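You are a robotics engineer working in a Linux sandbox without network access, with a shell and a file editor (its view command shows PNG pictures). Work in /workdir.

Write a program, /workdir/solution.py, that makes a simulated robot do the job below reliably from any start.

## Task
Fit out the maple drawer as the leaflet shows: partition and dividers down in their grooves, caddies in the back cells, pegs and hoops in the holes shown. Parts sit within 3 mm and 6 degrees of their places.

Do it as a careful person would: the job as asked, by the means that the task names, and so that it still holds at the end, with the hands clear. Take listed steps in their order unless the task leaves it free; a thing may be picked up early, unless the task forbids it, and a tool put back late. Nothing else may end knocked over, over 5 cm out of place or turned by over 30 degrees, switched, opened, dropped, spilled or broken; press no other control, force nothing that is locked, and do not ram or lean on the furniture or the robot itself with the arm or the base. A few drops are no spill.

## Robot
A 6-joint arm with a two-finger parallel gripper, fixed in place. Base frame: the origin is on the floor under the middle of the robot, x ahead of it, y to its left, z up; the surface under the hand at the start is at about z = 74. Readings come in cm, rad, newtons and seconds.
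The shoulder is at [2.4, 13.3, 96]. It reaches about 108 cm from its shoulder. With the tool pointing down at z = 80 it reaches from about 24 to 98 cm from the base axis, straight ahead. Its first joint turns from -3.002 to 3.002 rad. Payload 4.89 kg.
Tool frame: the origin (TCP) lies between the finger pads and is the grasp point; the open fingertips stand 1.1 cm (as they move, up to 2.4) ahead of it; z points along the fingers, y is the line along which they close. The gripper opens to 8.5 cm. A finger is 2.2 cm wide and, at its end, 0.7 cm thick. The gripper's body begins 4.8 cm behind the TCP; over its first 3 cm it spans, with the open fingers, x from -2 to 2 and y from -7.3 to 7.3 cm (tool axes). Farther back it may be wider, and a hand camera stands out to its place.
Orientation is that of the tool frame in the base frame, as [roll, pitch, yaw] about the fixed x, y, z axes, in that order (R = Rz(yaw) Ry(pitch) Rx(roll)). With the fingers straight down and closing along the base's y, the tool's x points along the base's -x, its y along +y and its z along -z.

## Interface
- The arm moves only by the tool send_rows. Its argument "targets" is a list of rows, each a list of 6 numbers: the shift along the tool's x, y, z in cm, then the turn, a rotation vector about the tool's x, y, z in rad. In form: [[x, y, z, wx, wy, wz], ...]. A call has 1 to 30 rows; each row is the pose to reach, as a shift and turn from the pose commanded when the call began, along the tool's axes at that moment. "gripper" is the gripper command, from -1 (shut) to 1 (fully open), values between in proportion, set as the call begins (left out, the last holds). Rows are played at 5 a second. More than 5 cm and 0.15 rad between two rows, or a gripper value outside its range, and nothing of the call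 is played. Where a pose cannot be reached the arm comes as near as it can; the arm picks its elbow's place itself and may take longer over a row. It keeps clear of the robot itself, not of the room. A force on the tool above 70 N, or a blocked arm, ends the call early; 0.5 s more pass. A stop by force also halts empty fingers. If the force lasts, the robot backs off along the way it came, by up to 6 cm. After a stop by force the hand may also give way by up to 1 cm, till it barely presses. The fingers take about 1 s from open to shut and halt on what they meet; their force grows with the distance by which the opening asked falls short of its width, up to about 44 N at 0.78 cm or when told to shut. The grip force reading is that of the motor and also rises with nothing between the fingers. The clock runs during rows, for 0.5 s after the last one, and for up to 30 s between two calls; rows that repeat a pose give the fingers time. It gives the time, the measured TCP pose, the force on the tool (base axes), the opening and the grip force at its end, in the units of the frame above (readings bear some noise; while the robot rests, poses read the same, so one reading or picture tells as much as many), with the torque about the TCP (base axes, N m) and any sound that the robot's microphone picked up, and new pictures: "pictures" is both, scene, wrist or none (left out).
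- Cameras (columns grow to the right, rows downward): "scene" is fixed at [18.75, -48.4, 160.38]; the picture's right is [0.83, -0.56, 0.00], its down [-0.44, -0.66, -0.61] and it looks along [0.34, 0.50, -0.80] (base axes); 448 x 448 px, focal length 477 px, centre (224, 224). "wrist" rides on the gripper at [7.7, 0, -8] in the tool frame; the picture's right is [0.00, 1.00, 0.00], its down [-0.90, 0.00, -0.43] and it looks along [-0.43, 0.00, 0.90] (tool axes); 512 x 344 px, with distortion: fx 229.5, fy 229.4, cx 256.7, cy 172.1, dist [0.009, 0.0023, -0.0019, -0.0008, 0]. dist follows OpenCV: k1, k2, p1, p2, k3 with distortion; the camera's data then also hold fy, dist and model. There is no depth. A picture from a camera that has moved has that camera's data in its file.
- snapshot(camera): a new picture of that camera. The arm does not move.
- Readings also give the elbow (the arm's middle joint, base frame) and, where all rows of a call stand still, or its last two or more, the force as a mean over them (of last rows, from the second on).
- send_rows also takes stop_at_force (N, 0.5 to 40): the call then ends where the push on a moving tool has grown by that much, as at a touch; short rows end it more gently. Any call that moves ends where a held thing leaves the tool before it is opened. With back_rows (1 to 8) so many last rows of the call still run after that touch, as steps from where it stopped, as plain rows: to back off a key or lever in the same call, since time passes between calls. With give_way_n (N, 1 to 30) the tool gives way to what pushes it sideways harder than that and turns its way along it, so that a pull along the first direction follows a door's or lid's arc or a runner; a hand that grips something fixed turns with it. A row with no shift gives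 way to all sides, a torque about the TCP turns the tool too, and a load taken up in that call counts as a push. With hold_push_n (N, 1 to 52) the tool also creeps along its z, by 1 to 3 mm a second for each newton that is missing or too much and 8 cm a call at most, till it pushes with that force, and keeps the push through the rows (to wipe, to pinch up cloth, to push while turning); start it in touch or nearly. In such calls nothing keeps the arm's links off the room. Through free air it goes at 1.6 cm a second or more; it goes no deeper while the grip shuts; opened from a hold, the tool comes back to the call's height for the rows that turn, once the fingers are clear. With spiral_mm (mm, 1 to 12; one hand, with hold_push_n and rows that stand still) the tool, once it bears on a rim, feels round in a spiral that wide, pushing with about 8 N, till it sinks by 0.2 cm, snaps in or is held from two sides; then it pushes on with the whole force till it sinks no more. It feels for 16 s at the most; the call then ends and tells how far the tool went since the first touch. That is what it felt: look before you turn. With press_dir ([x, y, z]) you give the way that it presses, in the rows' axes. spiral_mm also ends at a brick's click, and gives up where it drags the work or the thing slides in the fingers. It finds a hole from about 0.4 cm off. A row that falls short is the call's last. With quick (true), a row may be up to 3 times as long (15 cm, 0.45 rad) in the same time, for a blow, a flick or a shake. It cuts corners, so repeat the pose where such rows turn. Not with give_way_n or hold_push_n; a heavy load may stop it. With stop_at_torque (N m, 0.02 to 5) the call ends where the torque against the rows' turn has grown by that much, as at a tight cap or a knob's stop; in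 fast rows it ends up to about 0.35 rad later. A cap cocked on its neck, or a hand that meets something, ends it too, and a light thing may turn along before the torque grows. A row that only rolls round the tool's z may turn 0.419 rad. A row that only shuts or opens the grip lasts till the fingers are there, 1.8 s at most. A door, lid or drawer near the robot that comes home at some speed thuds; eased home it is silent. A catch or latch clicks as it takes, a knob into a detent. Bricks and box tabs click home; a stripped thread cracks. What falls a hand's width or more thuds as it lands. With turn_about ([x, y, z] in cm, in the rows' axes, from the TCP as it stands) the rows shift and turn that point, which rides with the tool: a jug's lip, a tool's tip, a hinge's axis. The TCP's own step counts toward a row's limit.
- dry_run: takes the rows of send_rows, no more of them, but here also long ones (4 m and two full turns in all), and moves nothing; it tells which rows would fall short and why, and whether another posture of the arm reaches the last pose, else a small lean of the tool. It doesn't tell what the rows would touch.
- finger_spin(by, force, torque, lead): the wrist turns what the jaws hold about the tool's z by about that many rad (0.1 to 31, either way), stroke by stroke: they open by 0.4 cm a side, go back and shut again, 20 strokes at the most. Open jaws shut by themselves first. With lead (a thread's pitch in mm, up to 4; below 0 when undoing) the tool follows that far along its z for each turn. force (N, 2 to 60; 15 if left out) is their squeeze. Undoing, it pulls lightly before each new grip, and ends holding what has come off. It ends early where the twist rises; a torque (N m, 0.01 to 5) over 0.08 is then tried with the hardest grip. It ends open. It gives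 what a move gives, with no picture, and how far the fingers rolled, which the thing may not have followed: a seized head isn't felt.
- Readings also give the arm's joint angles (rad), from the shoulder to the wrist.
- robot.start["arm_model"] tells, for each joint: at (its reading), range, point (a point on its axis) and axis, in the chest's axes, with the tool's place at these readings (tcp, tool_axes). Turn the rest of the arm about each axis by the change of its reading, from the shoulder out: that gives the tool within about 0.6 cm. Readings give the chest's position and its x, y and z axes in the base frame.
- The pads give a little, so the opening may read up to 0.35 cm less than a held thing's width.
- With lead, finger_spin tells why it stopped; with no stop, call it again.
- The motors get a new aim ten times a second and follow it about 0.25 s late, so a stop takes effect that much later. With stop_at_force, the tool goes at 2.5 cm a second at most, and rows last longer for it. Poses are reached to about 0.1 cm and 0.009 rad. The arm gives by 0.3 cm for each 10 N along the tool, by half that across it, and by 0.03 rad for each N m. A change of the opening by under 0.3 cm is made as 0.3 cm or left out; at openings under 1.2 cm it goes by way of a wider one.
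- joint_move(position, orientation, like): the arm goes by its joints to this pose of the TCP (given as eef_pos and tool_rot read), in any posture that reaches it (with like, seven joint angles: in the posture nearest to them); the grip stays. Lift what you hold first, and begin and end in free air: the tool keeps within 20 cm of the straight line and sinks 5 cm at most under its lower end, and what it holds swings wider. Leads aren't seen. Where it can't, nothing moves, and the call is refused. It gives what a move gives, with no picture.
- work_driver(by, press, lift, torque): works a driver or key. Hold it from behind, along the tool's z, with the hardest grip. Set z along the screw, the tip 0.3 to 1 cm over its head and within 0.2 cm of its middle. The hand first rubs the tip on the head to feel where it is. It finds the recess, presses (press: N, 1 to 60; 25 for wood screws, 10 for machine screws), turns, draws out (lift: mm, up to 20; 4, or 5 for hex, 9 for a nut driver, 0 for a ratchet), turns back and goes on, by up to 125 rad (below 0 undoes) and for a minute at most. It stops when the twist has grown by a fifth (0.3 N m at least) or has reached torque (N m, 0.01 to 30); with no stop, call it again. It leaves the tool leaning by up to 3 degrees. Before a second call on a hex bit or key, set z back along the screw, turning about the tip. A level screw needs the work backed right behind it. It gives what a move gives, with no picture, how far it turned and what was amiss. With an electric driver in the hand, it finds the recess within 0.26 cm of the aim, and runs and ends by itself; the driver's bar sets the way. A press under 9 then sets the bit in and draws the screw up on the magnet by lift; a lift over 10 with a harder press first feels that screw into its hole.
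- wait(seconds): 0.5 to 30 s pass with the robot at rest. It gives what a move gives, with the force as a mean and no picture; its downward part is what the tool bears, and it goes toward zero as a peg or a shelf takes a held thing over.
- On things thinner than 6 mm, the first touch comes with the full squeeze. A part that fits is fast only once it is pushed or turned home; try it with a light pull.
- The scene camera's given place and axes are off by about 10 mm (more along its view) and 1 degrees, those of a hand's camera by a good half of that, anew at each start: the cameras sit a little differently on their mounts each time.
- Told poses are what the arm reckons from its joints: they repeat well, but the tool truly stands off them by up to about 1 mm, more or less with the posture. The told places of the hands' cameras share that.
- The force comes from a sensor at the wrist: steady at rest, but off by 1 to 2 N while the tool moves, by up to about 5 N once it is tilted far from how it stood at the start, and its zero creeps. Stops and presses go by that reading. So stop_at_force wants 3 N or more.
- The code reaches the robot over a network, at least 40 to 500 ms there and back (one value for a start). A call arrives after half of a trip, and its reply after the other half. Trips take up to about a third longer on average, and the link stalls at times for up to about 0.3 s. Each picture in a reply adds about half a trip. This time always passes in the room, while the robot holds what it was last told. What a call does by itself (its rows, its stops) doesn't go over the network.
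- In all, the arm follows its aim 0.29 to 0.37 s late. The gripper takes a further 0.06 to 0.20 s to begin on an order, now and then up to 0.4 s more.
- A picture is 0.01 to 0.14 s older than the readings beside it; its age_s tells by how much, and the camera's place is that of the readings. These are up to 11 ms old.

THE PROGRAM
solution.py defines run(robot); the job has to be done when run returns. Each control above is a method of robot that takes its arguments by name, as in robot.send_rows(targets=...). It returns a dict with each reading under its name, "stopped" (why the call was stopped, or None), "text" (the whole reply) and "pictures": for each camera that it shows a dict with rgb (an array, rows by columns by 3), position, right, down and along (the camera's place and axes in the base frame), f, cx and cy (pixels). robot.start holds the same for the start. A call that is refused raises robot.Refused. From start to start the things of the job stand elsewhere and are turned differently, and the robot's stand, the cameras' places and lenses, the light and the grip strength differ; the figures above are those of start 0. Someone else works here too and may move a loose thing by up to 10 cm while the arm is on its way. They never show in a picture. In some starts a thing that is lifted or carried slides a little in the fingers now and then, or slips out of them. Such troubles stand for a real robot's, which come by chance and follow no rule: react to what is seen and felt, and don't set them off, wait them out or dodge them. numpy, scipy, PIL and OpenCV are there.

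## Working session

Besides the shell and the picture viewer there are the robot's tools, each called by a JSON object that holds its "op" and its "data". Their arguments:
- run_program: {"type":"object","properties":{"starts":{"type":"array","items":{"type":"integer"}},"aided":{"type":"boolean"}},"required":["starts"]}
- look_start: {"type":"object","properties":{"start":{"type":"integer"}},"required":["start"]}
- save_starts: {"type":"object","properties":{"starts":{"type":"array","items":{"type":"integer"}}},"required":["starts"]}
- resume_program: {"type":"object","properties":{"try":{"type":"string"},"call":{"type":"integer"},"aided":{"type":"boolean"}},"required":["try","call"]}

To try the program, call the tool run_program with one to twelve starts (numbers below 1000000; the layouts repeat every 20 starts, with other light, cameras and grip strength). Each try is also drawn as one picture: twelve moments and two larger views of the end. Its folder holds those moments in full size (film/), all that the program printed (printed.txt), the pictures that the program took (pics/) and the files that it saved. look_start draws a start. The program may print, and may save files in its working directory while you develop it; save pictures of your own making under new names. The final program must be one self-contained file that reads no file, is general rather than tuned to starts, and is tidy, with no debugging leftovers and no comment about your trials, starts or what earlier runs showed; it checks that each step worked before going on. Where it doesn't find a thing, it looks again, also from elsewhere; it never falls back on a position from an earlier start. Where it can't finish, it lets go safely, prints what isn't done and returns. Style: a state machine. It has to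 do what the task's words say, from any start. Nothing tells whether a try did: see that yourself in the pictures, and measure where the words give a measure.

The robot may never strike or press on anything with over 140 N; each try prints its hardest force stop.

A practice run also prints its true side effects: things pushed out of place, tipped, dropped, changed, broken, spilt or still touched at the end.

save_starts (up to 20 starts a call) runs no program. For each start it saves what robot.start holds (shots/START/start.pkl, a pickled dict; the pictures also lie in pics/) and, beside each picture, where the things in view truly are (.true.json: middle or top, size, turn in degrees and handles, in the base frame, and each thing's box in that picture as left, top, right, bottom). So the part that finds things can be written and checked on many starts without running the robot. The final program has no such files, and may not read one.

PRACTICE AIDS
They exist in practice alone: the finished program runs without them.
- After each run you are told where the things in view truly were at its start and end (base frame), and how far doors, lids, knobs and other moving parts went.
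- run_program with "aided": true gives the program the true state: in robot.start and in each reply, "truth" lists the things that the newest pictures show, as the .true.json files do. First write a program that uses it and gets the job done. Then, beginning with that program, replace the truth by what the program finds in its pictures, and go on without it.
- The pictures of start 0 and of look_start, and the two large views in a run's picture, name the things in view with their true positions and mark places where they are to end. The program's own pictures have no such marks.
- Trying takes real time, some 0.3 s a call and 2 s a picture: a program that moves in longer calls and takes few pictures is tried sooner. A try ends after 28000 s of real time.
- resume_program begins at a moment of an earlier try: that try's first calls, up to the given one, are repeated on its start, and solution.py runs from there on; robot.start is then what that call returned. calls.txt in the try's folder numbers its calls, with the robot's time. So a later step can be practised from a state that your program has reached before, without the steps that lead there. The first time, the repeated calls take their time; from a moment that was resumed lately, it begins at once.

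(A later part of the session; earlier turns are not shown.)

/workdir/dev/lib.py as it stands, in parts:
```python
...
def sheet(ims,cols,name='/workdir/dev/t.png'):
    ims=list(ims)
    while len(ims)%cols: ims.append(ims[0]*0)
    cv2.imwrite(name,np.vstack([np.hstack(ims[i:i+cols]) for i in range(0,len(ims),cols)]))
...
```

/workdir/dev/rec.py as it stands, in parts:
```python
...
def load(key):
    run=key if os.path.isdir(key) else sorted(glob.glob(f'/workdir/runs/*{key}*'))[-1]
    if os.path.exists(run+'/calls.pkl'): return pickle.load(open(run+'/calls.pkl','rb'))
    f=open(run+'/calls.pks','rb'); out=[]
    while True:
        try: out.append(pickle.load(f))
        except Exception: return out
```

```bash
cd /workdir; cat src/b2_shapes.py src/c_camera.py src/d_fit.py
```

```text
# ------------------------------------------------------------------------------ shapes

def across(axis):
    """Two unit vectors at right angles to an axis and to each other."""
    first = unit(np.cross(axis, np.eye(3)[np.argmin(np.abs(axis))]))
    return first, np.cross(axis, first)


def spaced(start, end, gap, inset=0.0):
    """Points along a line, at most `gap` apart, that keep `inset` away from its ends."""
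    start, end = np.array(start, float), np.array(end, float)
    length = norm(end - start)
    inset = min(inset, 0.3 * length)
    count = int(np.ceil((length - 2 * inset) / gap)) + 1
    return start + np.linspace(inset, length - inset, max(count, 2))[:, None] * unit(end - start)


class Solid:
    """A union of convex pieces, each the common part of six slabs (normal, offset, half width)."""

    def __init__(self, slabs=np.zeros((0, 6, 5))):
        self.slabs = np.asarray(slabs, np.float32)

    def __add__(self, other):
        return Solid(np.concatenate([self.slabs, other.slabs]))

    def placed(self, pose):
        normals = self.slabs[..., :3] @ pose.R.T
        return Solid(np.dstack([normals, self.slabs[..., 3] + normals @ pose.p, self.slabs[..., 4]]))

    def heights(self, points):
        flat = np.reshape(points, (-1, 3)).astype(np.float32)
        normals = self.slabs[..., :3].transpose(1, 0, 2)
        return normals @ flat.T - self.slabs[..., 3].T[..., None]

    def gaps(self, points):
        """A lower bound of each piece's distance to each point; negative inside."""
        return (np.abs(self.heights(points)) - self.slabs[..., 4].T[..., None]).max(0)

    def distance(self, points):
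        return self.gaps(points).min(0, initial=99.0)

    def near(self, point, radius):
        return Solid(self.slabs[self.gaps(point)[:, 0] < radius])

    def hides(self, points, eye):
        """Whether the solid stands between each point and the eye."""
        start = self.heights(points)
        slope = self.heights(eye) - start
        slope[np.abs(slope) < 1e-6] = 1e-6
        half = (self.slabs[..., 4].T[..., None] - 0.03) / np.abs(slope)
        middle = -start / slope
        enter, leave = (middle - half).max(0), (middle + half).min(0)
        return ((enter < leave) & (leave > 0) & (enter < 0.97)).any(0)


class Shape:
    """Boxes (low corner, high corner[, pose]) and rods (end, end, radius) that make one body."""

    def __init__(self, boxes=(), rods=(), gap=0.45):
        slabs, edges, skin, self.rods, self.corners = [], [], [], [], []
        for low, high, *pose in boxes:
            pose = pose[0] if pose else Frame()
            middle, half = pose(np.add(low, high) / 2), np.abs(np.subtract(high, low)) / 2
            slabs.append([[*n, n @ middle, h] for n, h in zip(pose.R.T, half)] * 2)
            self.corners.append(pose(list(itertools.product(*zip(low, high)))))
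            for axis, signs in itertools.product(range(3), itertools.product((-1, 1), repeat=2)):
                along, first, second = np.roll(pose.R.T, -axis, 0)
                length, *sides = np.roll(half, -axis)
                first, second = first * signs[0], second * signs[1]
                corner = middle + first * sides[0] + second * sides[1]
                ends = corner - along * length, corner + along * length
                edges += [[point, along, first, second] for point in spaced(*ends, gap, 0.15)]
                skin += list(spaced(*ends, 1.2))
        for start, end, radius in rods:
            start, end = np.array(start, float), np.array(end, float)
            axis, middle = unit(end - start), (start + end) / 2
            first, second = across(axis)
            spokes = [first * np.cos(a) + second * np.sin(a) for a in np.arange(20) * np.pi / 10]
            slabs.append([[*axis, axis @ middle, norm(end - start) / 2]]
                         + [[*n, n @ middle, 0.97 * radius] for n in spokes[:10:2]])
            for centre, out in ((start, -axis), (end, axis)):
                edges += [[centre + radius * n, np.cross(axis, n), n, out] for n in spokes if radius > 0.5]
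            skin += [p + radius * n for p in spaced(start, end, max(1.0, radius))
                     for n in spokes[::2 if radius > 0.5 else 5]]
            self.rods.append((spaced(start, end, gap, 0.2), axis, radius))
        self.solid = Solid(slabs)
        point, along, first, second = np.array(edges).transpose(1, 0, 2)
        sharp = ((self.solid.distance(point + 0.06 * (first - second)) > 0)
                 & (self.solid.distance(point + 0.06 * (second - first)) > 0))
        self.edges = point[sharp], along[sharp]
        self.skin = np.array(skin)
        self.middle = (self.skin.min(0) + self.skin.max(0)) / 2

    def outline(self, eye):
        """Points on the edges and contours seen from the eye, and their directions."""
        points, directions = [self.edges[0]], [self.edges[1]]
        for line, axis, radius in self.rods:
            ray = np.cross(axis, np.cross(eye - line[0], axis))
            lean = min(radius / max(norm(ray), 1e-6), 1.0)
            for side in (-1, 1):
                points.append(line + radius * (side * np.sqrt(1 - lean ** 2) * np.cross(axis, unit(ray))
                                               + lean * unit(ray)))
                directions.append(np.tile(axis, (len(line), 1)))
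        points, directions = np.concatenate(points), np.concatenate(directions)
        seen = ~self.solid.hides(points, eye)
        return points[seen], directions[seen]


def slotted(length, slot, ys, zs):
    """The three boxes of a strip with two slots at +-slot."""
    cuts = [-length / 2, -slot - 0.47, -slot + 0.47, slot - 0.47, slot + 0.47, length / 2]
    return [((a, ys[0], zs[0]), (b, ys[1], zs[1])) for a, b in zip(cuts[::2], cuts[1::2])]


def strut(start, end, half_x, half_width):
    """A box between two points (y, z) of the tool's closing plane."""
    (y0, z0), (y1, z1) = start, end
    pose = Frame([0, y0, z0], turn([np.arctan2(z1 - z0, y1 - y0), 0, 0]))
    return (-half_x, -0.3, -half_width), (half_x, np.hypot(y1 - y0, z1 - z0) + 0.3, half_width), pose


@functools.lru_cache(None)
def hand_shape(width):
    """The gripper, the camera and the wrist in the tool frame."""
    tip, half = tip_reach(width), width / 2
    boxes = [((7.0, -1.8, -12.0), (10.4, 1.8, -8.0)), ((3.0, -0.9, -13.5), (8.0, 0.9, -10.0)),
             ((-5.9, -2.0, -12.0), (-3.0, 2.0, -7.4)), ((-2.0, -3.7, -8.0), (2.0, 3.7, -4.8))]
    for side in (-1, 1):
        joint, knuckle = (side * (half + 2.5), tip - 5.1), (side * (5.5 + 0.085 * width), -6.3 - 0.28 * width)
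        boxes += [((-1.1, side * half, tip - 3.8), (1.1, side * (half + 0.72), tip)),
                  strut((side * (half + 0.7), tip - 2.7), joint, 1.1, 0.55), strut(joint, knuckle, 1.4, 0.65),
                  strut((side * (half + 0.8), tip - 4.4), (side * 1.3, -7.7), 2.0, 0.7)]
    return Shape(boxes, [((0, 0, -7.3), (0, 0, -19), 4.0), ((0, 0, -19), (0, 0, -29), 5.0)], gap=9.0)


# Each part's frame has its origin in the middle of the place where it is gripped, z up.
PARTITION = Shape([((-13, -0.59, -6), (13, 0.2, 0))] + slotted(26, 4.4, (0.2, 0.59), (-6, 0)))
LONG_DIVIDER = Shape([((-13, -0.4, -5.6), (13, 0.4, -2.8))] + slotted(26, 4.4, (-0.4, 0.4), (-2.8, 0)))
CROSS_DIVIDER = Shape([((-9.8, -0.4, -2.8), (9.8, 0.4, 0))] + slotted(19.6, 3.2, (-0.4, 0.4), (-5.6, -2.8)))
CADDY = Shape([((-2.63, s * 3.63, -7.4), (2.63, s * 3.38, -3.6)) for s in (-1, 1)]
              + [((s * 2.63, -3.63, -7.4), (s * 2.38, 3.63, -3.6)) for s in (-1, 1)]
              + [((-2.63, -3.63, -7.4), (2.63, 3.63, -7.1)), ((-2.35, -0.2, -7.2), (2.35, 0.2, -1.75)),
                 ((-1.7, -0.53, -1.75), (1.7, 0.53, -0.05))], gap=0.35)
HOOP = Shape(rods=[((-2.2, 0, 0), (2.2, 0, 0), 0.73)] + [
    ((s * a[0], 0, a[1]), (s * b[0], 0, b[1]), radius) for s in (-1, 1) for a, b, radius in (
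        ((2.2, 0), (5.2, 0), 0.3), ((5.2, 0), (6.08, -0.37), 0.3), ((6.08, -0.37), (6.45, -1.25), 0.3),
        ((6.45, -1.25), (6.45, -6.97), 0.3), ((6.45, -6.97), (6.45, -7.22), 0.76),
        ((6.45, -7.22), (6.45, -8.12), 0.3))], gap=0.35)
PEG = Shape(rods=[((0, 0, -0.42), (0, 0, -6.56), 0.98), ((0, 0, -6.56), (0, 0, -7.5), 0.3)], gap=0.3)


# ------------------------------------------------------------------------------ pictures

class View:
    """One picture of the hand camera. `mount` corrects the camera's told place and axes."""

    def __init__(self, reply, mount):
        data = reply["pictures"]["wrist"]
        self.rgb = np.asarray(data["rgb"])
        self.mount = mount
        self.width = reply["width"]
        self.tool = Frame(reply["eef_pos"], Rotation.from_euler("xyz", reply["tool_rot"]).as_matrix())
        left, _, right = np.linalg.svd(np.array([data["right"], data["down"], data["along"]]).T)
        self.told = Frame(data["position"], left @ right)
        self.focal = np.array([data["f"], data.get("fy", data["f"])])
        self.centre = np.array([data["cx"], data["cy"]])
        self.dist = np.array(data.get("dist", np.zeros(5)), float)
        self.size = np.array(self.rgb.shape[1::-1])

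    @property
    def camera(self):
        return self.told.nudged(self.mount)

    def distort(self, xy):
        k1, k2, p1, p2, k3 = self.dist
        x, y = xy[..., 0], xy[..., 1]
        r2 = np.minimum(x * x + y * y, 4.0)
        scale = 1 + r2 * (k1 + r2 * (k2 + r2 * k3))
        return np.stack([x * scale + 2 * p1 * x * y + p2 * (r2 + 2 * x * x),
                         y * scale + 2 * p2 * x * y + p1 * (r2 + 2 * y * y)], -1)

    def project(self, points):
        local = self.camera.local(points)
        return self.distort(local[..., :2] / np.maximum(local[..., 2:], 0.1)) * self.focal + self.centre

    def on_plane(self, pixels, z):
        """Where the rays of these pixels meet the height z."""
        seen = (np.asarray(pixels, float) - self.centre) / self.focal
        xy = seen
        for _ in range(3):
            xy = xy + seen - self.distort(xy)
        camera = self.camera
        rays = np.concatenate([xy, np.ones_like(xy[..., :1])], -1) @ camera.R.T
        return camera.p + rays * (z - camera.p[2]) / np.minimum(rays[..., 2:], -1e-3)

    def free(self):
        """Which pixels are not taken up by the fingers."""
        mask = np.ones(self.rgb.shape[:2], np.uint8)
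        for corners in hand_shape(round(self.width, 1)).corners[4:]:
            hull = cv2.convexHull(np.round(self.project(self.tool(corners))).astype(np.int32))
            cv2.fillConvexPoly(mask, hull, 0)
        mask[[0, -1]] = mask[:, [0, -1]] = 0
        return cv2.erode(mask, np.ones((5, 5), np.uint8))

    def shows(self, pixels):
        return sample(self.free, pixels) > 0

    def slopes(self):
        """Per pixel: the colours' slopes to the right and downward, and the brightness around it."""
        smooth = cv2.GaussianBlur(self.rgb.astype(np.float32), (0, 0), 0.7)
        brightness = cv2.GaussianBlur(smooth.mean(2), (0, 0), 2.0) + 25
        return np.dstack([cv2.Sobel(smooth, -1, 1, 0) / 8, cv2.Sobel(smooth, -1, 0, 1) / 8, brightness])

    def grain(self):
        return float(np.percentile(norm(self.slopes[::3, ::3, :3]), 35))


def sample(image, pixels):
    """Values of an image at fractional pixels of any array shape."""
    flat = pixels.reshape(-1, 2).astype(np.float32)
    padded = np.concatenate([flat, np.zeros((-len(flat) % 1024, 2), np.float32)]).reshape(-1, 1024, 2)
    if not len(flat):
        return np.zeros(pixels.shape[:-1] + image.shape[2:], image.dtype)
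    values = cv2.remap(image, padded, None, cv2.INTER_LINEAR, borderMode=cv2.BORDER_REPLICATE)
    return values.reshape((-1,) + image.shape[2:])[:len(flat)].reshape(pixels.shape[:-1] + image.shape[2:])


def dark_spots(rgb):
    """Centres and areas, in pixels, of small dark spots on a lighter ground."""
    grey = rgb.astype(np.float32).mean(2)
    disc = cv2.getStructuringElement(cv2.MORPH_ELLIPSE, (21, 21))
    depth = 1 - grey / np.maximum(cv2.morphologyEx(cv2.GaussianBlur(grey, (0, 0), 1.0), cv2.MORPH_CLOSE, disc), 1)
    labels, _ = ndimage.label(depth > 0.25)
    spots = []
    for rows, columns in ndimage.find_objects(labels):
        top, bottom, left, right = rows.start - 2, rows.stop + 2, columns.start - 2, columns.stop + 2
        if min(top, left) < 0 or bottom > grey.shape[0] or right > grey.shape[1] or max(bottom - top, right - left) > 26:
            continue
        patch = depth[top:bottom, left:right]
        weight = np.clip((patch - 0.15) / max(0.7 * patch.max() - 0.15, 0.05), 0, 1)
        if max(weight[0].max(), weight[-1].max(), weight[:, 0].max(), weight[:, -1].max()) > 0.3:
            continue
        ys, xs = np.mgrid[top:bottom, left:right]
        area = weight.sum()
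        spots.append([(weight * xs).sum() / area, (weight * ys).sum() / area, area])
    return np.array(spots).reshape(-1, 3)


def edge_profile(view, pixels, normals, reach):
    """How strongly the picture changes across each point's edge, at half-pixel steps along its normal."""
    steps = np.arange(-reach, reach + 0.1, 0.5)
    values = sample(view.slopes, pixels[:, None] + steps[:, None] * normals[:, None])
    nx, ny = normals[:, :1, None], normals[:, 1:, None]
    crossing = norm(values[..., :3] * nx + values[..., 3:6] * ny)
    running = norm(values[..., :3] * ny - values[..., 3:6] * nx)
    return steps, crossing, np.maximum(crossing - 1.5 * running - view.grain, 0) / values[..., 6]


def seen_outline(view, shape, pose, screen):
    """The outline points that the view shows, in the shape's frame, with their pixels and normals."""
    eye = view.camera.p
    points, directions = shape.outline(pose.local(eye))
    world = pose(points)
    pixels = view.project(world)
    along = view.project(pose(points + 0.05 * directions)) - pixels
    keep = view.shows(pixels) & (view.camera.local(world)[:, 2] > 3)
    keep &= norm(along) > 0.012 * view.focal[0] / norm(world - eye)
    keep[keep] = ~screen.hides(world[keep], eye)
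    return points[keep], pixels[keep], unit(along[keep])[:, ::-1] * [1, -1]


def edge_support(views, shape, pose, screen=Solid()):
    """The share of a shape's outline that lies on edges of the pictures."""
    found = []
    for view in views:
        _, pixels, normals = seen_outline(view, shape, pose, screen)
        steps, crossing, strength = edge_profile(view, pixels, normals, 2.0)
        peak = crossing.argmax(1)
        found += list(np.minimum(strength[np.arange(len(peak)), peak] / 0.04, 1) * (np.abs(steps[peak]) < 1.2))
    return np.sum(found) / max(len(found), 25)


def fit_edges(views, shape, pose, spread, reaches=(6, 3, 2), screen=Solid(), expected=None):
    """Move a shape till its outline lies on the pictures' edges.

    `spread` is how far it is likely to be from the expected pose, along and about its own axes.
    """
    expected, spread = expected or pose, np.maximum(spread, 1e-4)
    for reach in reaches:
        slopes, offsets, weights = [np.zeros((0, 6))], [[]], [[]]
        for view in views:
            points, pixels, normals = seen_outline(view, shape, pose, screen)
            steps, crossing, strength = edge_profile(view, pixels, normals, reach + 0.5)
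            before, here, after = crossing[:, :-2], crossing[:, 1:-1], crossing[:, 2:]
            merit = np.sqrt(strength[:, 1:-1]) * ((here > before) & (here >= after))
            merit *= np.exp(-0.7 * (steps[1:-1] / reach) ** 2)
            best = np.arange(len(points)), merit.argmax(1)
            fraction = (before - after)[best] / np.minimum((before - 2 * here + after)[best], -1e-6)
            offsets.append(steps[1:-1][best[1]] + 0.25 * np.clip(fraction, -1, 1))
            weights.append(np.minimum(merit[best] ** 2 / 0.06, 1))
            slopes.append(np.stack([((view.project(pose.nudged(step)(points)) - pixels) * normals).sum(1) / 1e-3
                                    for step in 1e-3 * np.eye(6)], 1))
        slopes, offsets, weights = map(np.concatenate, (slopes, offsets, weights))
        step, pull = np.zeros(6), pose.step_to(expected)
        for scale in np.geomspace(reach, max(0.5, reach / 4), 6):
            trust = weights / (1 + ((offsets - slopes @ step) / scale) ** 2) ** 2
            step = np.linalg.solve((slopes.T * trust) @ slopes + np.diag(spread ** -2),
                                   (slopes.T * trust) @ offsets + pull / spread ** 2)
        pose = pose.nudged(step)
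    return pose
```

```bash
cd /workdir; cat dev/exp1.py dev/tail.py dev/rec.py dev/lib.py dev/data.py dev/showc.py
```

```text
HOLES = np.array([[(i - 2.5) * 4.0, (1.5 - j) * 4.3, 0] for i in range(6) for j in range(4)])
LOG = open("log.txt", "w")
def log(*a): print(*a, file=LOG, flush=True)
np.set_printoptions(precision=2, suppress=True, linewidth=200)
class X:
    def __init__(s, robot):
        s.r = robot; s.a = Arm(robot); s.mount = np.zeros(6); s.T = []
    def view(s):
        v = View(s.a.reply, s.mount); v.spots = dark_spots(v.rgb); s.T = s.a.reply.get("truth", [])
        if isinstance(s.T, dict): s.T = s.T["things"]
        return v
    def look(s, target, dist, yaw, pitch, roll=0, width=None):
        R = hand_axes(yaw, pitch, roll); c = np.array(target) - dist * (R @ [-0.30, 0, 0.954])
        s.a.move(Frame(c - R @ CAMERA_ON_TOOL, R), rest=3, picture=True, width=width); return s.view()
    def things(s, key): return [t for t in s.T if key in t["name"]]
    def fit(s, views, mount=False, gates=(1.6, 0.5)):
        for gate in gates:
            G = s.D(HOLES); obs = []
            for v in views:
                d = norm(G[:, None] - v.on_plane(v.spots[:, :2], s.D.p[2])[None]); m = np.where(d.min(1) < gate)[0]
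                obs.append((m, v.spots[d.argmin(1)[m], :2]))
            z = s.D.p[2]
            def res(x):
                if mount: s.mount[:] = x[4:]
                G = level(x[0], x[1], x[2] if mount else z, x[3])(HOLES)
                return np.concatenate([(v.project(G[m]) - h).ravel() for v, (m, h) in zip(views, obs)])
            r = least_squares(res, np.r_[s.D.p, s.D.yaw, s.mount if mount else []], loss="soft_l1", f_scale=0.3); res(r.x)
            s.D = level(r.x[0], r.x[1], r.x[2] if mount else z, r.x[3])
        log("  drawer", s.D.p, round(s.D.yaw, 4), [len(m) for m, h in obs], round(np.median(abs(r.fun)), 3))
    def held(s, key, tag):
        s.view()
        c = sorted(s.things(key), key=lambda t: norm(np.array(t["centre"]) - s.a.pose.p))[:1]
        for t in c: log("  ", tag, "held", s.a.pose.local(t["centre"]), "yaw", round(t["yaw"] - np.degrees(s.a.split(s.a.pose)[6]), 1), "tilt", t["tilt"], "w", s.a.width, "F", s.a.force, "T", s.a.reply["wrist_torque"], "t", s.a.reply["clock"])
        return c and norm(s.a.pose.local(c[0]["centre"])) < 7 and s.a.width > 0.3
    def carry(s, key, grasp, thing, goal, open_w, rel_w, zt, entry):
        a = s.a; s.r.tag = key + ":pick"
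        a.move(grasp.raised(4), rest=0)
        a.settle(grasp.raised(3.2), 0.08, 0.006)
        ok = a.move(grasp, stride=0.8, stop_at_force=5)
        if not ok: log("  approach stopped", a.reply["stopped"], a.pose.p - grasp.p)
        a.jaws(0, True); s.held(key, "grasp")
        hold = a.pose.inverse() @ thing; s.r.tag = key + ":lift"
        a.move(a.aim.raised(1.5), a.aim.at_height(zt), stride=2.5, picture=True)
        if a.stopped: log("  lift stopped", a.reply["stopped"], a.pose.p, a.width); s.held(key, "stop"); a.move(a.aim.at_height(zt), picture=True)
        if not s.held(key, "lift"): return s.lost(key, zt)
        s.r.tag = key + ":carry"
        tool = s.D @ goal @ hold.inverse()
        if abs(a.posture(tool)[1]) > 2.2 and key != "partition": goal = goal @ level(0, 0, 0, np.pi); tool = s.D @ goal @ hold.inverse()
        a.move(tool.at_height(zt), tool.raised(entry + 1.6), rest=2, picture=True)
        if a.stopped:
            log("  carry stopped", a.reply["stopped"], a.pose.p, a.width)
            if not s.held(key, "stop"): return s.lost(key, zt)
            a.move(tool.at_height(zt), tool.raised(entry + 1.6), rest=2, picture=True)
        if not s.held(key, "hover"): return s.lost(key, zt)
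        b = s.things("drawer box")
        if b and b[0]["centre"] != s.box: log("  DRAWER MOVED", b[0]); s.box = b[0]["centre"]
        s.r.tag = key + ":insert"
        a.settle(tool.raised(entry + 0.5))
        log("  settled", a.pose.step_to(tool.raised(entry + 0.5)) * [1, 1, 1, 1e3, 1e3, 1e3], "F", a.force)
        a.move(tool.raised(-0.5), stride=0.5, stop_at_force=5, rest=2, picture=True)
        log("  down", a.pose.p - tool.p, (a.reply["stopped"] or "")[:60], "F", a.force, a.reply["wrist_torque"]); s.held(key, "down")
        if a.pose.p[2] - tool.p[2] > 0.25:
            a.play([a.aim] * 10, hold_push_n=12, spiral_mm=3, pictures="wrist")
            log("  spiral", a.pose.p - tool.p, (a.reply["stopped"] or "")[:90], "F", a.force, a.reply.get("the tool went since the first touch"))
            if a.pose.p[2] - tool.p[2] > 0.25:
                a.move(a.aim.at_height(tool.p[2] - 0.5), stride=0.5, stop_at_force=12, rest=2)
                log("  down2", a.pose.p - tool.p, a.reply["stopped"], "F", a.force, a.reply["wrist_torque"])
        a.jaws(rel_w); s.r.tag = key + ":leave"
        a.move(a.aim.at_height(zt + 2), picture=True); s.view()
        c = sorted(s.things(key), key=lambda t: norm(np.array(t["centre"]) - tool.p))[0]
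        log("  placed", s.D.local(c["centre"]), c["yaw"], c["tilt"], c["foot_top_z"])
    def lost(s, key, zt):
        a = s.a; s.r.tag = key + ":lost"; log("  LOST at", a.pose.p, [(k, a.reply[k]) for k in a.reply if "sound" in k or "hear" in k])
        a.move(a.aim.at_height(100), width=8.5); s.look([a.aim.p[0], a.aim.p[1], 76], 40, 0, 0.2)
        for t in s.things(key): log("    now", t["centre"], t["yaw"], t["tilt"], "in drawer frame", s.D.local(t["centre"]))
    def approach(s, key, grasp, zt, w, t):
        a = s.a; s.r.tag = key + ":look"; z = max(zt, a.aim.p[2])
        a.move(a.aim.at_height(z), grasp.at_height(z), grasp.at_height(zt), width=w, rest=2, picture=True); s.view()
        t2 = min(s.things(key) or [t], key=lambda u: norm(np.subtract(u["centre"], t["centre"])))
        if norm(np.subtract(t2["centre"], t["centre"])) > 0.15: log("  MOVED", t, t2, a.reply["clock"])
        return t2
    def drawer(s):
        s.r.tag = "drawer"; s.fit([s.look(s.D([0, 3, 0]), 27, 0, 0.2, width=8.5)])

def run(robot):
    s = X(robot); a = s.a; robot.tag = "survey"
    R = hand_axes(0, 0.3); a.move(Frame([55, 10, 135] - R @ CAMERA_ON_TOOL, R), rest=3, picture=True); s.view(); T0 = s.T
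    b = s.things("drawer box")[0]; yaw = np.radians(b["yaw"] + 90); s.box = b["centre"]
    s.D = level(*b["centre"][:2], 76.2, yaw) @ level(1.9, -10.05, 0)
    robot.tag = "calib"
    V = [s.look(s.D.p, *q) for q in [(25, 1.4, 0), (27, 1.4, 0.5), (27, 0, -0.2), (24, -1.4, 0.4), (27, 0, 0.3)]]
    s.fit(V, True); log("mount", s.mount * [1, 1, 1, 57, 57, 57])
    robot.tag = "leaflet"; s.look([b["centre"][0] + 30, b["centre"][1], 85], 32, 0, -0.3)
    boards = sorted([t for t in T0 if "divider" in t["name"] or "partition" in t["name"]], key=lambda t: t["centre"][1])
    flip = abs(wrap(yaw)) > 1.57
    goals = [level(0, 9.65, 4.9, 0), level(0, 16.49, 4.5, np.pi * flip), level(0, 22.9, 4.5, np.pi * flip), level(4.4, 19.7, 4.5, 1.5708), level(-4.4, 19.7, 4.5, 1.5708)]
    for t, g, key in zip(boards, goals, ["partition", "long", "long", "cross", "cross"]):
        log(key); robot.tag = key + ":look"
        thing = level(*t["centre"][:2], t["foot_top_z"][1])
        if key == "partition": robot.tag = "rack"; s.look(thing.p + [0, 8, 0], 28, 0, 0.25)
        t = s.approach(key, Frame(thing([-1.3 * (key == "cross"), 0, 0]), hand_axes()), 91, 2.8, t); thing = level(*t["centre"][:2], t["foot_top_z"][1])
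        s.carry(key, Frame(thing([-1.3 * (key == "cross"), 0, 0]), hand_axes()), thing, g, 2.8, 1.9 if key != "partition" else 2.3, 90.5, 6.2)
    def loose():
        robot.tag = "loose"; x0, y0 = boards[0]["centre"][:2]
        a.move(a.aim.at_height(100)); s.look([x0 + 8, y0 - 55, 74], 55, 0, 0.2, width=8.5); T = s.T
        s.look([x0 + 2, y0 - 62, 74], 45, -1.0, 0.2)
        return T + [t for t in s.T if all(t["centre"] != u["centre"] for u in T)]
    for key, goals in [("caddy", [level(8.65, v, 6.3) for v in (13.17, 19.7, 26.17)]),
                       ("hoop", [level(u, 0, 7.25, 1.5708) for u in (10, 6, 2)]),
                       ("peg", [level(u, v, 6.6) for u, v in ((-2, 6.45), (-2, -2.15), (-10, 6.45), (-10, -2.15))])]:
        s.drawer(); ALL = loose()
        todo = [t for t in ALL if key in t["name"] and abs(s.D.local(t["centre"])[1] - 10) + 0 > 20.5 or key in t["name"] and abs(s.D.local(t["centre"])[0]) > 14]
        todo.sort(key=lambda t: t["centre"][0])
        for t, g in zip(todo, goals):
            log(key, t["centre"], t["yaw"], t["size"], t["tilt"])
            if t["centre"][2] < 76 or norm(np.array(t["centre"][:2]) - [6, 0]) > 88: log("  skip"); continue
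            for again in range(2):
                q1 = a.posture(Frame(t["centre"], DOWN))[0]; ty = np.radians(t["yaw"])
                others = np.array([u["centre"][:2] for u in ALL if "peg" in u["name"] and norm(np.subtract(u["centre"], t["centre"])) > 1] + [[0, 0]]) - t["centre"][:2]
                near = others[norm(others).argmin()]
                if key == "peg" and norm(near) < 7: q1 = q1 + wrap(np.arctan2(near[1], near[0]) - q1, np.pi)
                gy = {"caddy": q1 + wrap(ty - q1, np.pi), "hoop": -1.5708, "peg": q1}[key]
                t2 = s.approach(key, Frame(t["centre"], hand_axes(gy)), 92 + 2 * (key == "hoop"), 3.6 if key == "peg" else 3.0, t)
                if t2["centre"] == t["centre"]: break
                t = t2
            if key == "caddy":
                gy = q1 + wrap(ty - q1, np.pi); thing = level(*t["centre"][:2], 81.4, gy + 1.5708)
                s.carry(key, Frame(thing.p + [0, 0, 0.4], hand_axes(gy)), thing, g, 3.0, 2.2, 93, 6.2)
            elif key == "hoop":
                thing = level(*t["centre"][:2], 82.78, -1.5708)
                s.carry(key, Frame(thing.p + [0, 0, 1.0], hand_axes(-1.5708)), thing, g, 3.0, 2.2, 95, 1.0)
            else:
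                thing = level(*t["centre"][:2], 81.5, q1)
                s.carry(key, Frame(thing.p + [0, 0, 0.3], hand_axes(q1)), thing, g @ level(0, 0, 0, 0.8), 3.6, 2.6, 94, 1.0)
    robot.tag = "end"; s.look(s.D([0, 10, 0]), 38, 0, 0.3)


# ---- development only
import pickle, time, traceback
class Recorder:
    def __init__(s, robot):
        s._r = robot; s.start = robot.start; s.Refused = robot.Refused; s.tag = ""; s.n = -1
        s.f = open("calls.pks", "wb"); s.put("start", {}, robot.start)
    def put(s, name, kw, r):
        s.n += 1; pickle.dump((name, kw, r, s.tag), s.f); s.f.flush()
    def __getattr__(s, name):
        f = getattr(s._r, name)
        def call(**kw):
            try:
                r = f(**kw)
            except Exception as e:
                s.put(name, kw, {"refused": str(e)}); raise
            s.put(name, kw, r); return r
        return call
_run = run
def run(robot):
    try:
        _run(Recorder(robot))
    except Exception:
        print(traceback.format_exc()[-900:])
import pickle,glob,os
def load(key):
    run=key if os.path.isdir(key) else sorted(glob.glob(f'/workdir/runs/*{key}*'))[-1]
    if os.path.exists(run+'/calls.pkl'): return pickle.load(open(run+'/calls.pkl','rb'))
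    f=open(run+'/calls.pks','rb'); out=[]
    while True:
        try: out.append(pickle.load(f))
        except Exception: return out
import sys,glob,os,warnings; sys.path[:0]=['/workdir/dev']
from rec import load
for _f in ('a_base','b_arm','b2_shapes','c_camera','d_fit','e_find'):
    if os.path.exists(f'/workdir/src/{_f}.py'): exec(compile(open(f'/workdir/src/{_f}.py').read(),_f+'.py','exec'))
np.set_printoptions(precision=2,suppress=True,linewidth=200)
H24=np.array([[(i-2.5)*4.0,(1.5-j)*4.3,0] for i in range(6) for j in range(4)])
def calib(C):
    mount=np.zeros(6); b=[t for t in C[1][2]['truth'] if 'drawer' in t['name']][0]
    D=level(*b["centre"][:2],76.2,np.radians(b["yaw"]+90))@level(1.9,-10.05,0)
    idx=[i for i in range(45) if C[i][2].get('pictures') and C[i][3]=='partition:carry']
    V=[View(C[i][2],mount) for i in [1,2,3,4,5,6]+idx[:1]]; S=[dark_spots(v.rgb) for v in V]
    for gate in (1.6,.5,.4):
        G=D(H24); obs=[]
        for v,sp in zip(V,S):
            d=norm(G[:,None]-v.on_plane(sp[:,:2],D.p[2])[None]); m=np.where(d.min(1)<gate)[0]; obs.append((m,sp[d.argmin(1)[m],:2]))
        def res(x):
            mount[:]=x[4:]; G=level(*x[:4])(H24); return np.concatenate([(v.project(G[m])-h).ravel() for v,(m,h) in zip(V,obs)])
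        x=least_squares(res,np.r_[D.p,D.yaw,mount],loss='soft_l1',f_scale=.3).x; res(x); D=level(*x[:4])
    return mount,D
def overlay(v,items,sc=2,box=None,screen=None,mask=False,text='',gain=1):
    im=np.clip(v.rgb[:,:,::-1]*float(gain),0,255).astype(np.uint8)
    im=cv2.resize(im,None,fx=sc,fy=sc,interpolation=cv2.INTER_CUBIC)
    if mask:
        cs,_=cv2.findContours(cv2.resize(v.free,None,fx=sc,fy=sc,interpolation=0),cv2.RETR_LIST,cv2.CHAIN_APPROX_NONE); cv2.drawContours(im,cs,-1,(255,0,255),1)
    for k,(sh,p) in enumerate(items):
        _,px,_=seen_outline(v,sh,p,screen or Solid())
        for q in px: cv2.circle(im,tuple(np.round(((q+.5)*sc-.5)*8).astype(int).tolist()),8,[(0,255,0),(0,255,255),(255,255,0)][k%3],-1,cv2.LINE_AA,3)
    if box is not None:
        x,y,w,h=[int(b*sc) for b in box]; im=cv2.copyMakeBorder(im,h,h,w,w,0)[y+h:y+2*h,x+w:x+2*w].copy()
    cv2.putText(im,text,(3,14),0,.45,(0,255,255),1)
    return im
def sheet(ims,cols,name='/workdir/dev/t.png'):
    ims=list(ims)
    while len(ims)%cols: ims.append(ims[0]*0)
    cv2.imwrite(name,np.vstack([np.hstack(ims[i:i+cols]) for i in range(0,len(ims),cols)]))
def tpose(t):
    n=t['name']; y=np.radians(t['yaw']); c=t['centre']
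    if 'peg' in n and t['tilt']>45: return Frame(c,spin(y+np.pi/2)@turn([0,np.pi/2,0]))@Frame([0,0,3.75])
    return level(c[0],c[1],t['foot_top_z'][1]-0.72*('hoop' in n),y)
def tshape(t):
    n=t['name']
    for k,s in (('partition',PARTITION),('long',LONG_DIVIDER),('cross',CROSS_DIVIDER),('caddy',CADDY),('hoop',HOOP),('peg',PEG)):
        if k in n: return s
from lib import *
import pickle
RUNS=['007']+[f'008_start{s}' for s in range(28,40)]
def cached(key):
    f=f'/workdir/dev/cal_{key}.pkl'; C=load(key)
    if not os.path.exists(f):
        m,D=calib(C); pickle.dump((m,D.p,D.R),open(f,'wb'))
    m,p,R=pickle.load(open(f,'rb')); return C,m,Frame(p,R)
import pickle,cv2,numpy as np,sys,glob
from rec import load
sel=sys.argv[2]; sc=float(sys.argv[3]) if len(sys.argv)>3 else 1; cols=int(sys.argv[4]) if len(sys.argv)>4 else 3
C=load(sys.argv[1])
P=[(i,c) for i,c in enumerate(C) if c[2].get('pictures')]
if sel=='list':
    print(' '.join(f'{i}:{c[3]}' for i,c in P)); sys.exit()
idx=eval(sel) if sel[0] in '[r' else [i for i,c in P if sel in c[3]]
ims=[]
for i in idx:
    if not C[i][2].get('pictures'): continue
    im=np.ascontiguousarray(C[i][2]['pictures']['wrist']['rgb'][:,:,::-1])
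    im=cv2.resize(im,None,fx=sc,fy=sc,interpolation=cv2.INTER_CUBIC if sc>1 else cv2.INTER_AREA)
    cv2.putText(im,f'{i} {C[i][3]}',(5,18),0,0.55,(0,255,255),2); ims.append(im)
while len(ims)%cols: ims.append(ims[0]*0)
cv2.imwrite('/workdir/dev/t.png',np.vstack([np.hstack(ims[i:i+cols]) for i in range(0,len(ims),cols)]))
```

```bash
cd /workdir; cat > dev/m4.py <<'E'
from lib import *
ims=[]
for s in range(28,40):
    C=load(f'008_start{s}')
    ims.append(np.ascontiguousarray(C[1][2]['pictures']['wrist']['rgb'][:,:,::-1]))
    if s==28:
        print([ (k,type(v).__name__) for k,v in C[0][2].items()])
        for t in C[1][2]['truth']: print(t)
sheet(ims,3)
E
python dev/m4.py
```

```text
[('stopped', 'NoneType'), ('text', 'str'), ('clock', 'float'), ('eef_pos', 'list'), ('tool_rot', 'list'), ('wrist_force', 'list'), ('wrist_torque', 'list'), ('width', 'float'), ('gripper_force', 'float'), ('joint angles', 'list'), ('elbow', 'list'), ('chest position', 'list'), ('chest axes', 'list'), ('truth', 'list'), ('pictures', 'dict'), ('arm_model', 'dict')]
{'name': 'maple drawer box', 'centre': [72.3, 5.0, 78.3], 'size': [43.0, 31.8, 8.6], 'yaw': 90.0, 'tilt': 0, 'foot_top_z': [74.0, 82.6]}
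{'name': 'grooved partition', 'centre': [72.5, 31.1, 77.8], 'size': [26.0, 1.2, 6.0], 'yaw': 0.0, 'tilt': 0, 'foot_top_z': [74.8, 80.8]}
{'name': 'long divider', 'centre': [72.5, 35.3, 77.6], 'size': [26.0, 0.8, 5.6], 'yaw': 0.0, 'tilt': 0, 'foot_top_z': [74.8, 80.4]}
{'name': 'cross divider', 'centre': [72.5, 43.7, 77.6], 'size': [19.6, 0.8, 5.6], 'yaw': 0.0, 'tilt': 0, 'foot_top_z': [74.8, 80.4]}
{'name': 'long divider', 'centre': [72.5, 39.5, 77.6], 'size': [26.0, 0.8, 5.6], 'yaw': 0.0, 'tilt': 0, 'foot_top_z': [74.8, 80.4]}
{'name': 'cross divider', 'centre': [72.5, 47.9, 77.6], 'size': [19.6, 0.8, 5.6], 'yaw': 0.0, 'tilt': 0, 'foot_top_z': [74.8, 80.4]}
{'name': 'plate peg', 'centre': [79.2, -43.1, 77.7], 'size': [2.0, 2.0, 7.5], 'yaw': -72.0, 'tilt': 0, 'foot_top_z': [74.0, 81.5]}
{'name': 'plate peg', 'centre': [92.2, -41.9, 77.7], 'size': [2.0, 2.0, 7.5], 'yaw': -155.0, 'tilt': 0, 'foot_top_z': [74.0, 81.5]}
{'name': 'plate peg', 'centre': [97.2, -13.5, 77.7], 'size': [2.0, 2.0, 7.5], 'yaw': -136.0, 'tilt': 0, 'foot_top_z': [74.0, 81.5]}
{'name': 'plate peg', 'centre': [67.8, -45.1, 77.7], 'size': [2.0, 2.0, 7.5], 'yaw': 171.0, 'tilt': 0, 'foot_top_z': [74.0, 81.5]}
{'name': 'lid hoop', 'centre': [76.0, -29.0, 79.1], 'size': [14.4, 1.5, 8.9], 'yaw': -90.0, 'tilt': 0, 'foot_top_z': [74.6, 83.5]}
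{'name': 'lid hoop', 'centre': [81.0, -29.0, 79.1], 'size': [14.4, 1.5, 8.9], 'yaw': -90.0, 'tilt': 0, 'foot_top_z': [74.6, 83.5]}
{'name': 'lid hoop', 'centre': [86.0, -29.0, 79.1], 'size': [14.4, 1.5, 8.9], 'yaw': -90.0, 'tilt': 0, 'foot_top_z': [74.6, 83.5]}
{'name': 'lift-out caddy', 'centre': [59.2, -20.9, 77.7], 'size': [5.3, 7.3, 7.4], 'yaw': -91.0, 'tilt': 0, 'foot_top_z': [74.0, 81.4]}
{'name': 'lift-out caddy', 'centre': [61.4, -30.3, 77.7], 'size': [5.3, 7.3, 7.4], 'yaw': 89.0, 'tilt': 0, 'foot_top_z': [74.0, 81.4]}
{'name': 'lift-out caddy', 'centre': [60.8, -38.2, 77.7], 'size': [5.3, 7.3, 7.4], 'yaw': -92.0, 'tilt': 0, 'foot_top_z': [74.0, 81.4]}
```

View /workdir/dev/t.png

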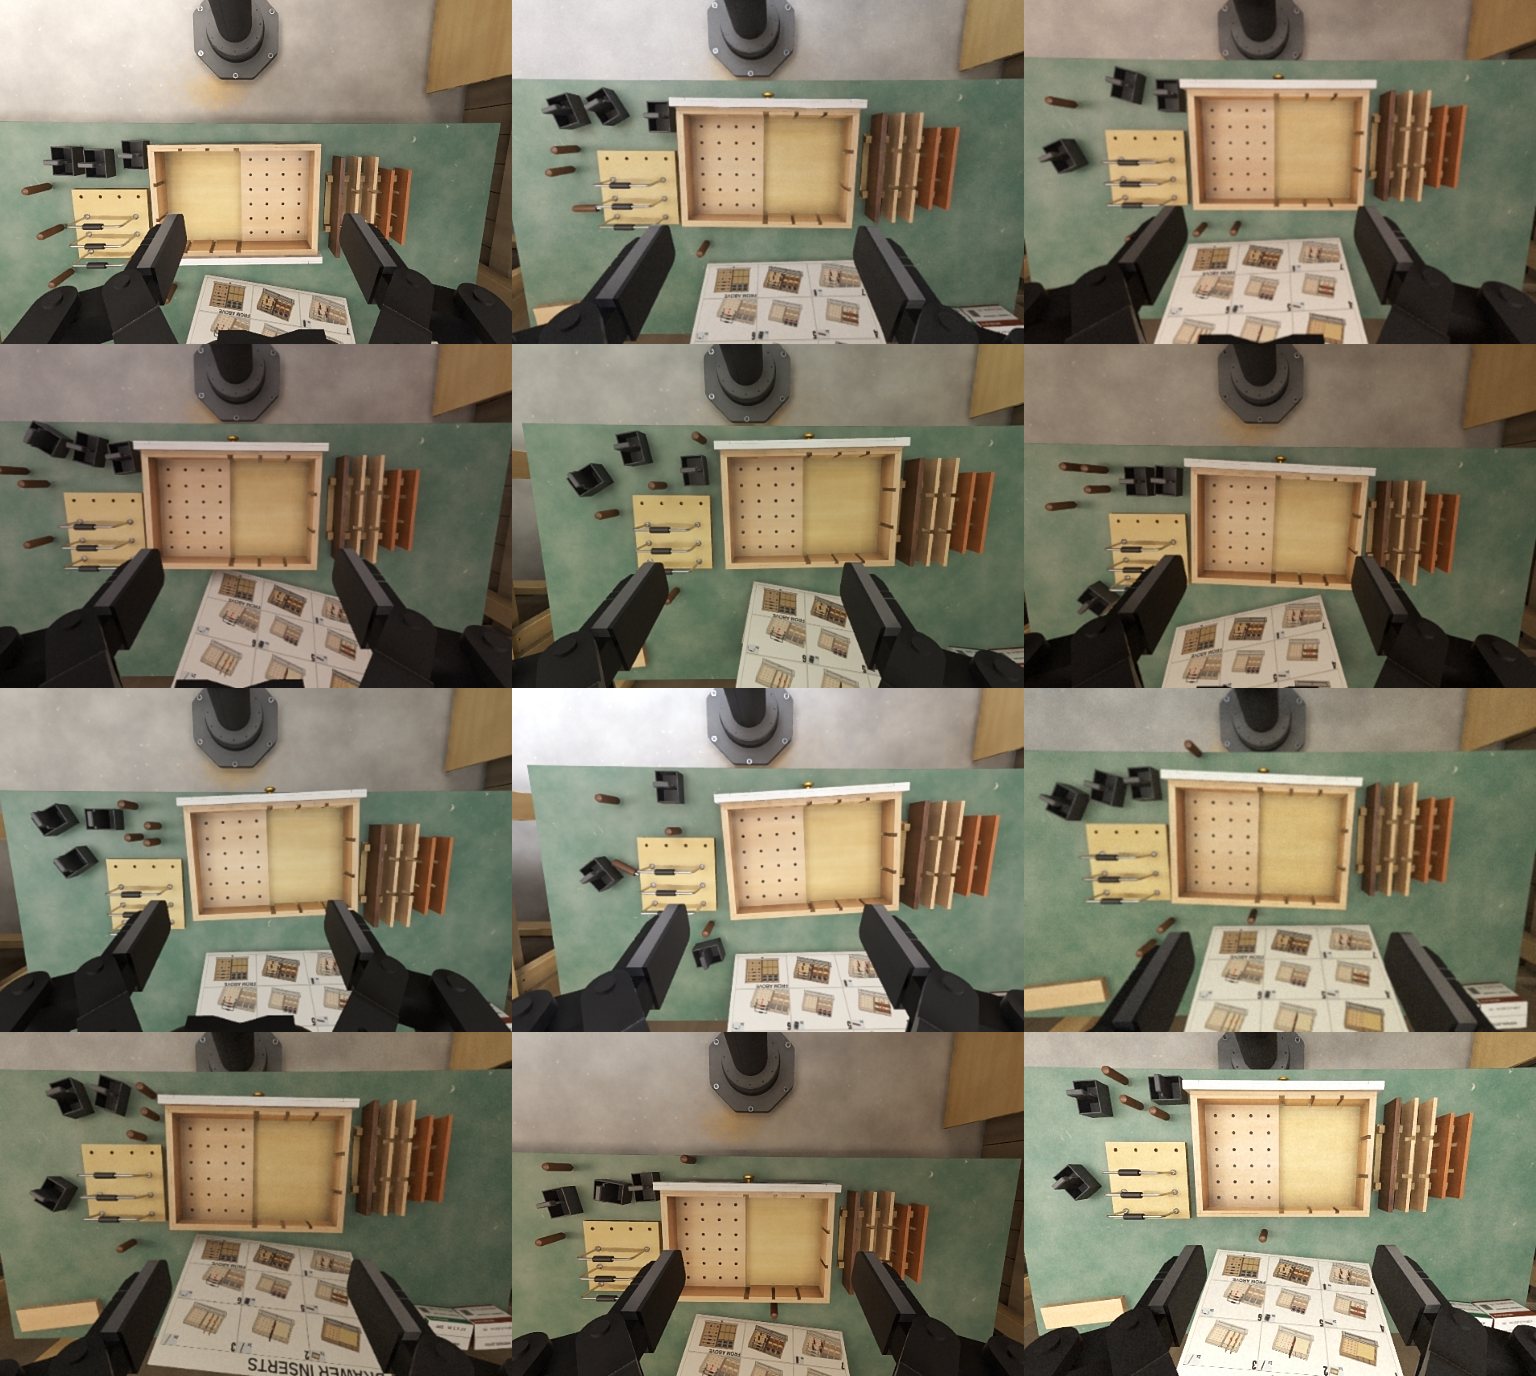

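View /workdir/start0/pics/000_scene.png

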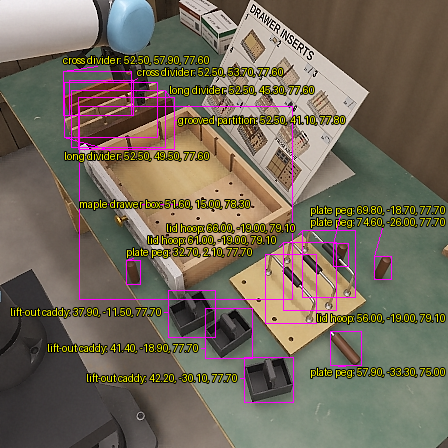

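```bash
cd /workdir; cat > dev/m5.py <<'E'
from lib import *
ims=[]
for s in range(28,40):
    C=load(f'008_start{s}')
    i=[i for i,c in enumerate(C) if c[3]=='leaflet' and c[2].get('pictures')][0]
    im=np.ascontiguousarray(C[i][2]['pictures']['wrist']['rgb'][:,:,::-1])
    im=cv2.rotate(im,cv2.ROTATE_180)
    cv2.putText(im,str(s),(5,18),0,.6,(0,255,255),2)
    ims.append(im)
sheet(ims,3)
E
python dev/m5.py
```

```text
(no output)
```

View /workdir/dev/t.png

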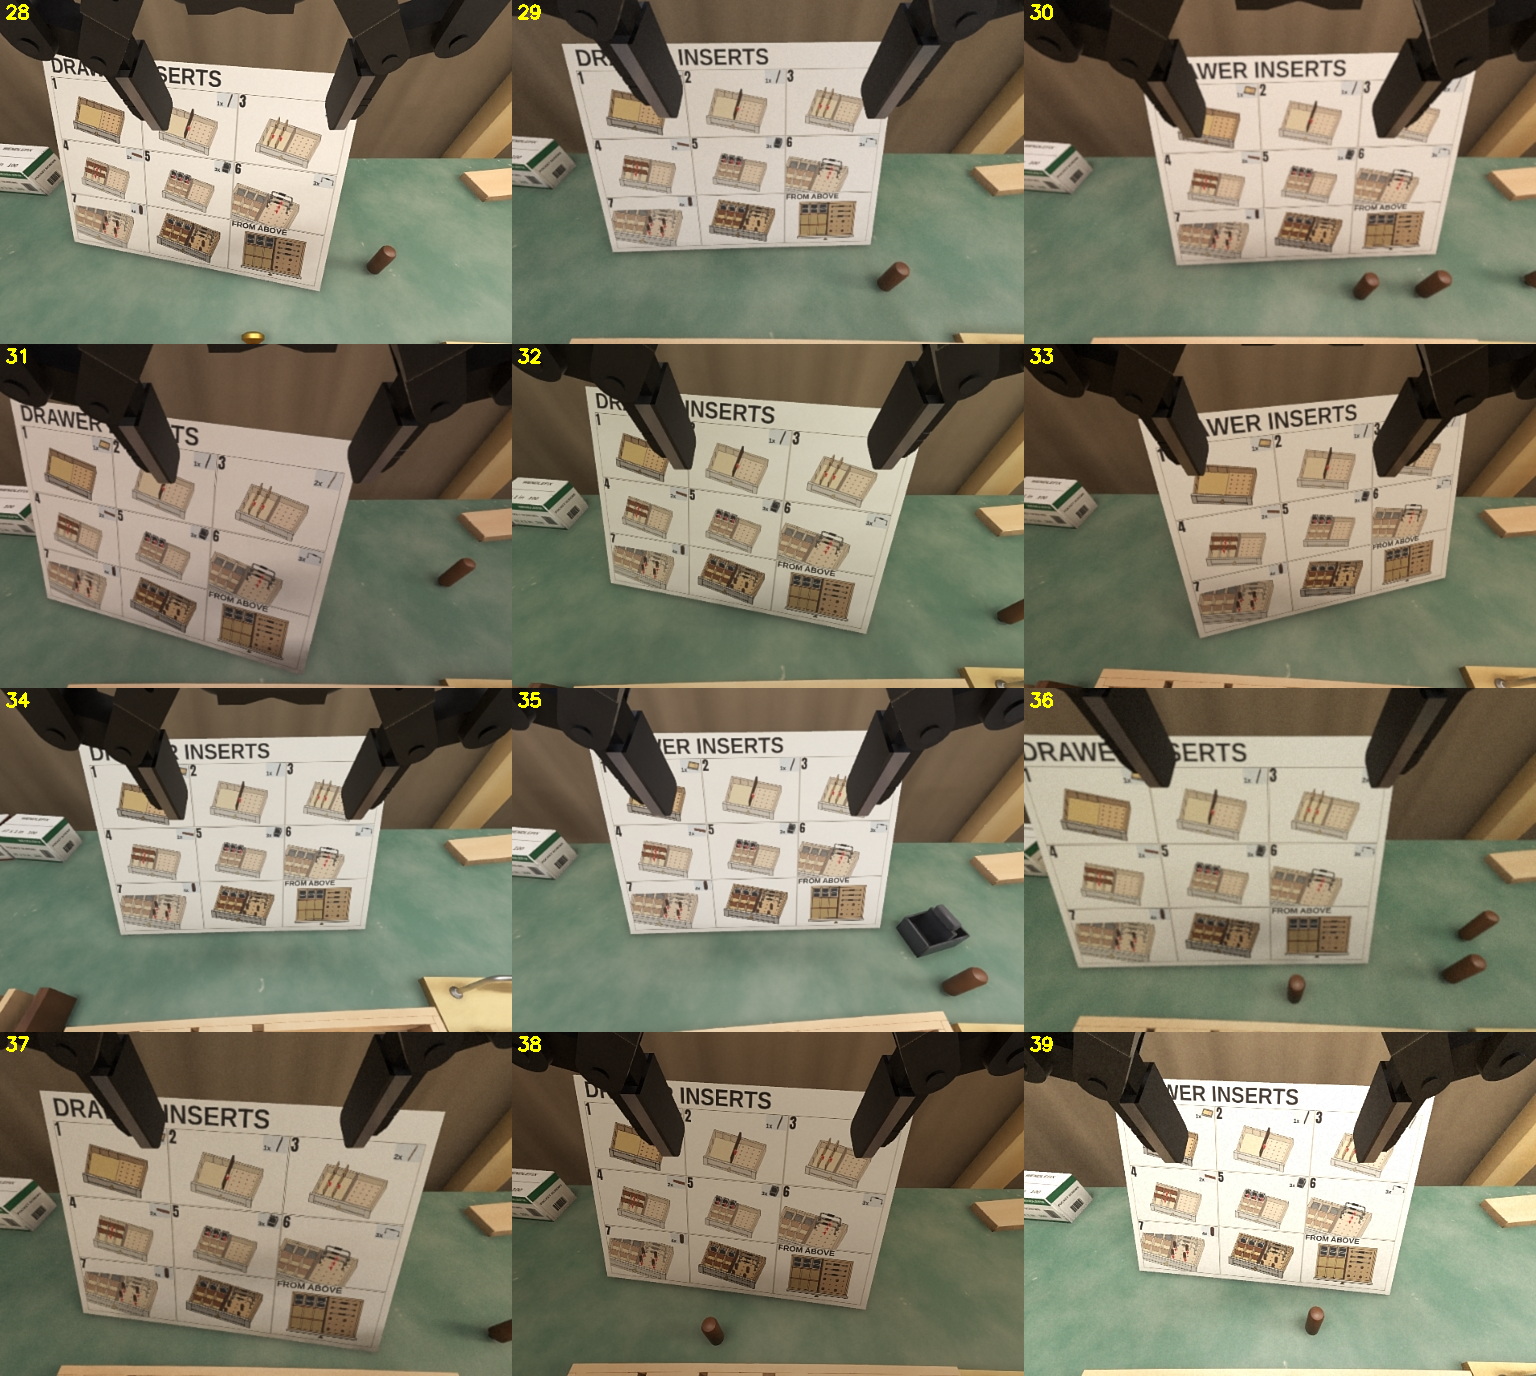

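```bash
cd /workdir; cat > dev/m6.py <<'E'
from lib import *
ims=[]
cen={28:(275,255),29:(315,220),30:(370,232),31:(253,288),32:(308,254),33:(385,217),34:(329,216),35:(325,215),36:(295,250),37:(327,285),38:(310,244),39:(320,232)}
for s in range(28,40):
    C=load(f'008_start{s}')
    i=[i for i,c in enumerate(C) if c[3]=='leaflet' and c[2].get('pictures')][0]
    im=np.ascontiguousarray(C[i][2]['pictures']['wrist']['rgb'][:,:,::-1])
    im=cv2.rotate(im,cv2.ROTATE_180)
    x,y=cen[s]
    im=cv2.resize(im[y-34:y+34,x-45:x+45],None,fx=4.2,fy=4.2,interpolation=cv2.INTER_CUBIC)
    im=cv2.normalize(im,None,0,255,cv2.NORM_MINMAX)
    cv2.putText(im,str(s),(5,18),0,.6,(0,255,255),2)
    ims.append(im)
sheet(ims,4)
E
python dev/m6.py
```

```text
(no output)
```

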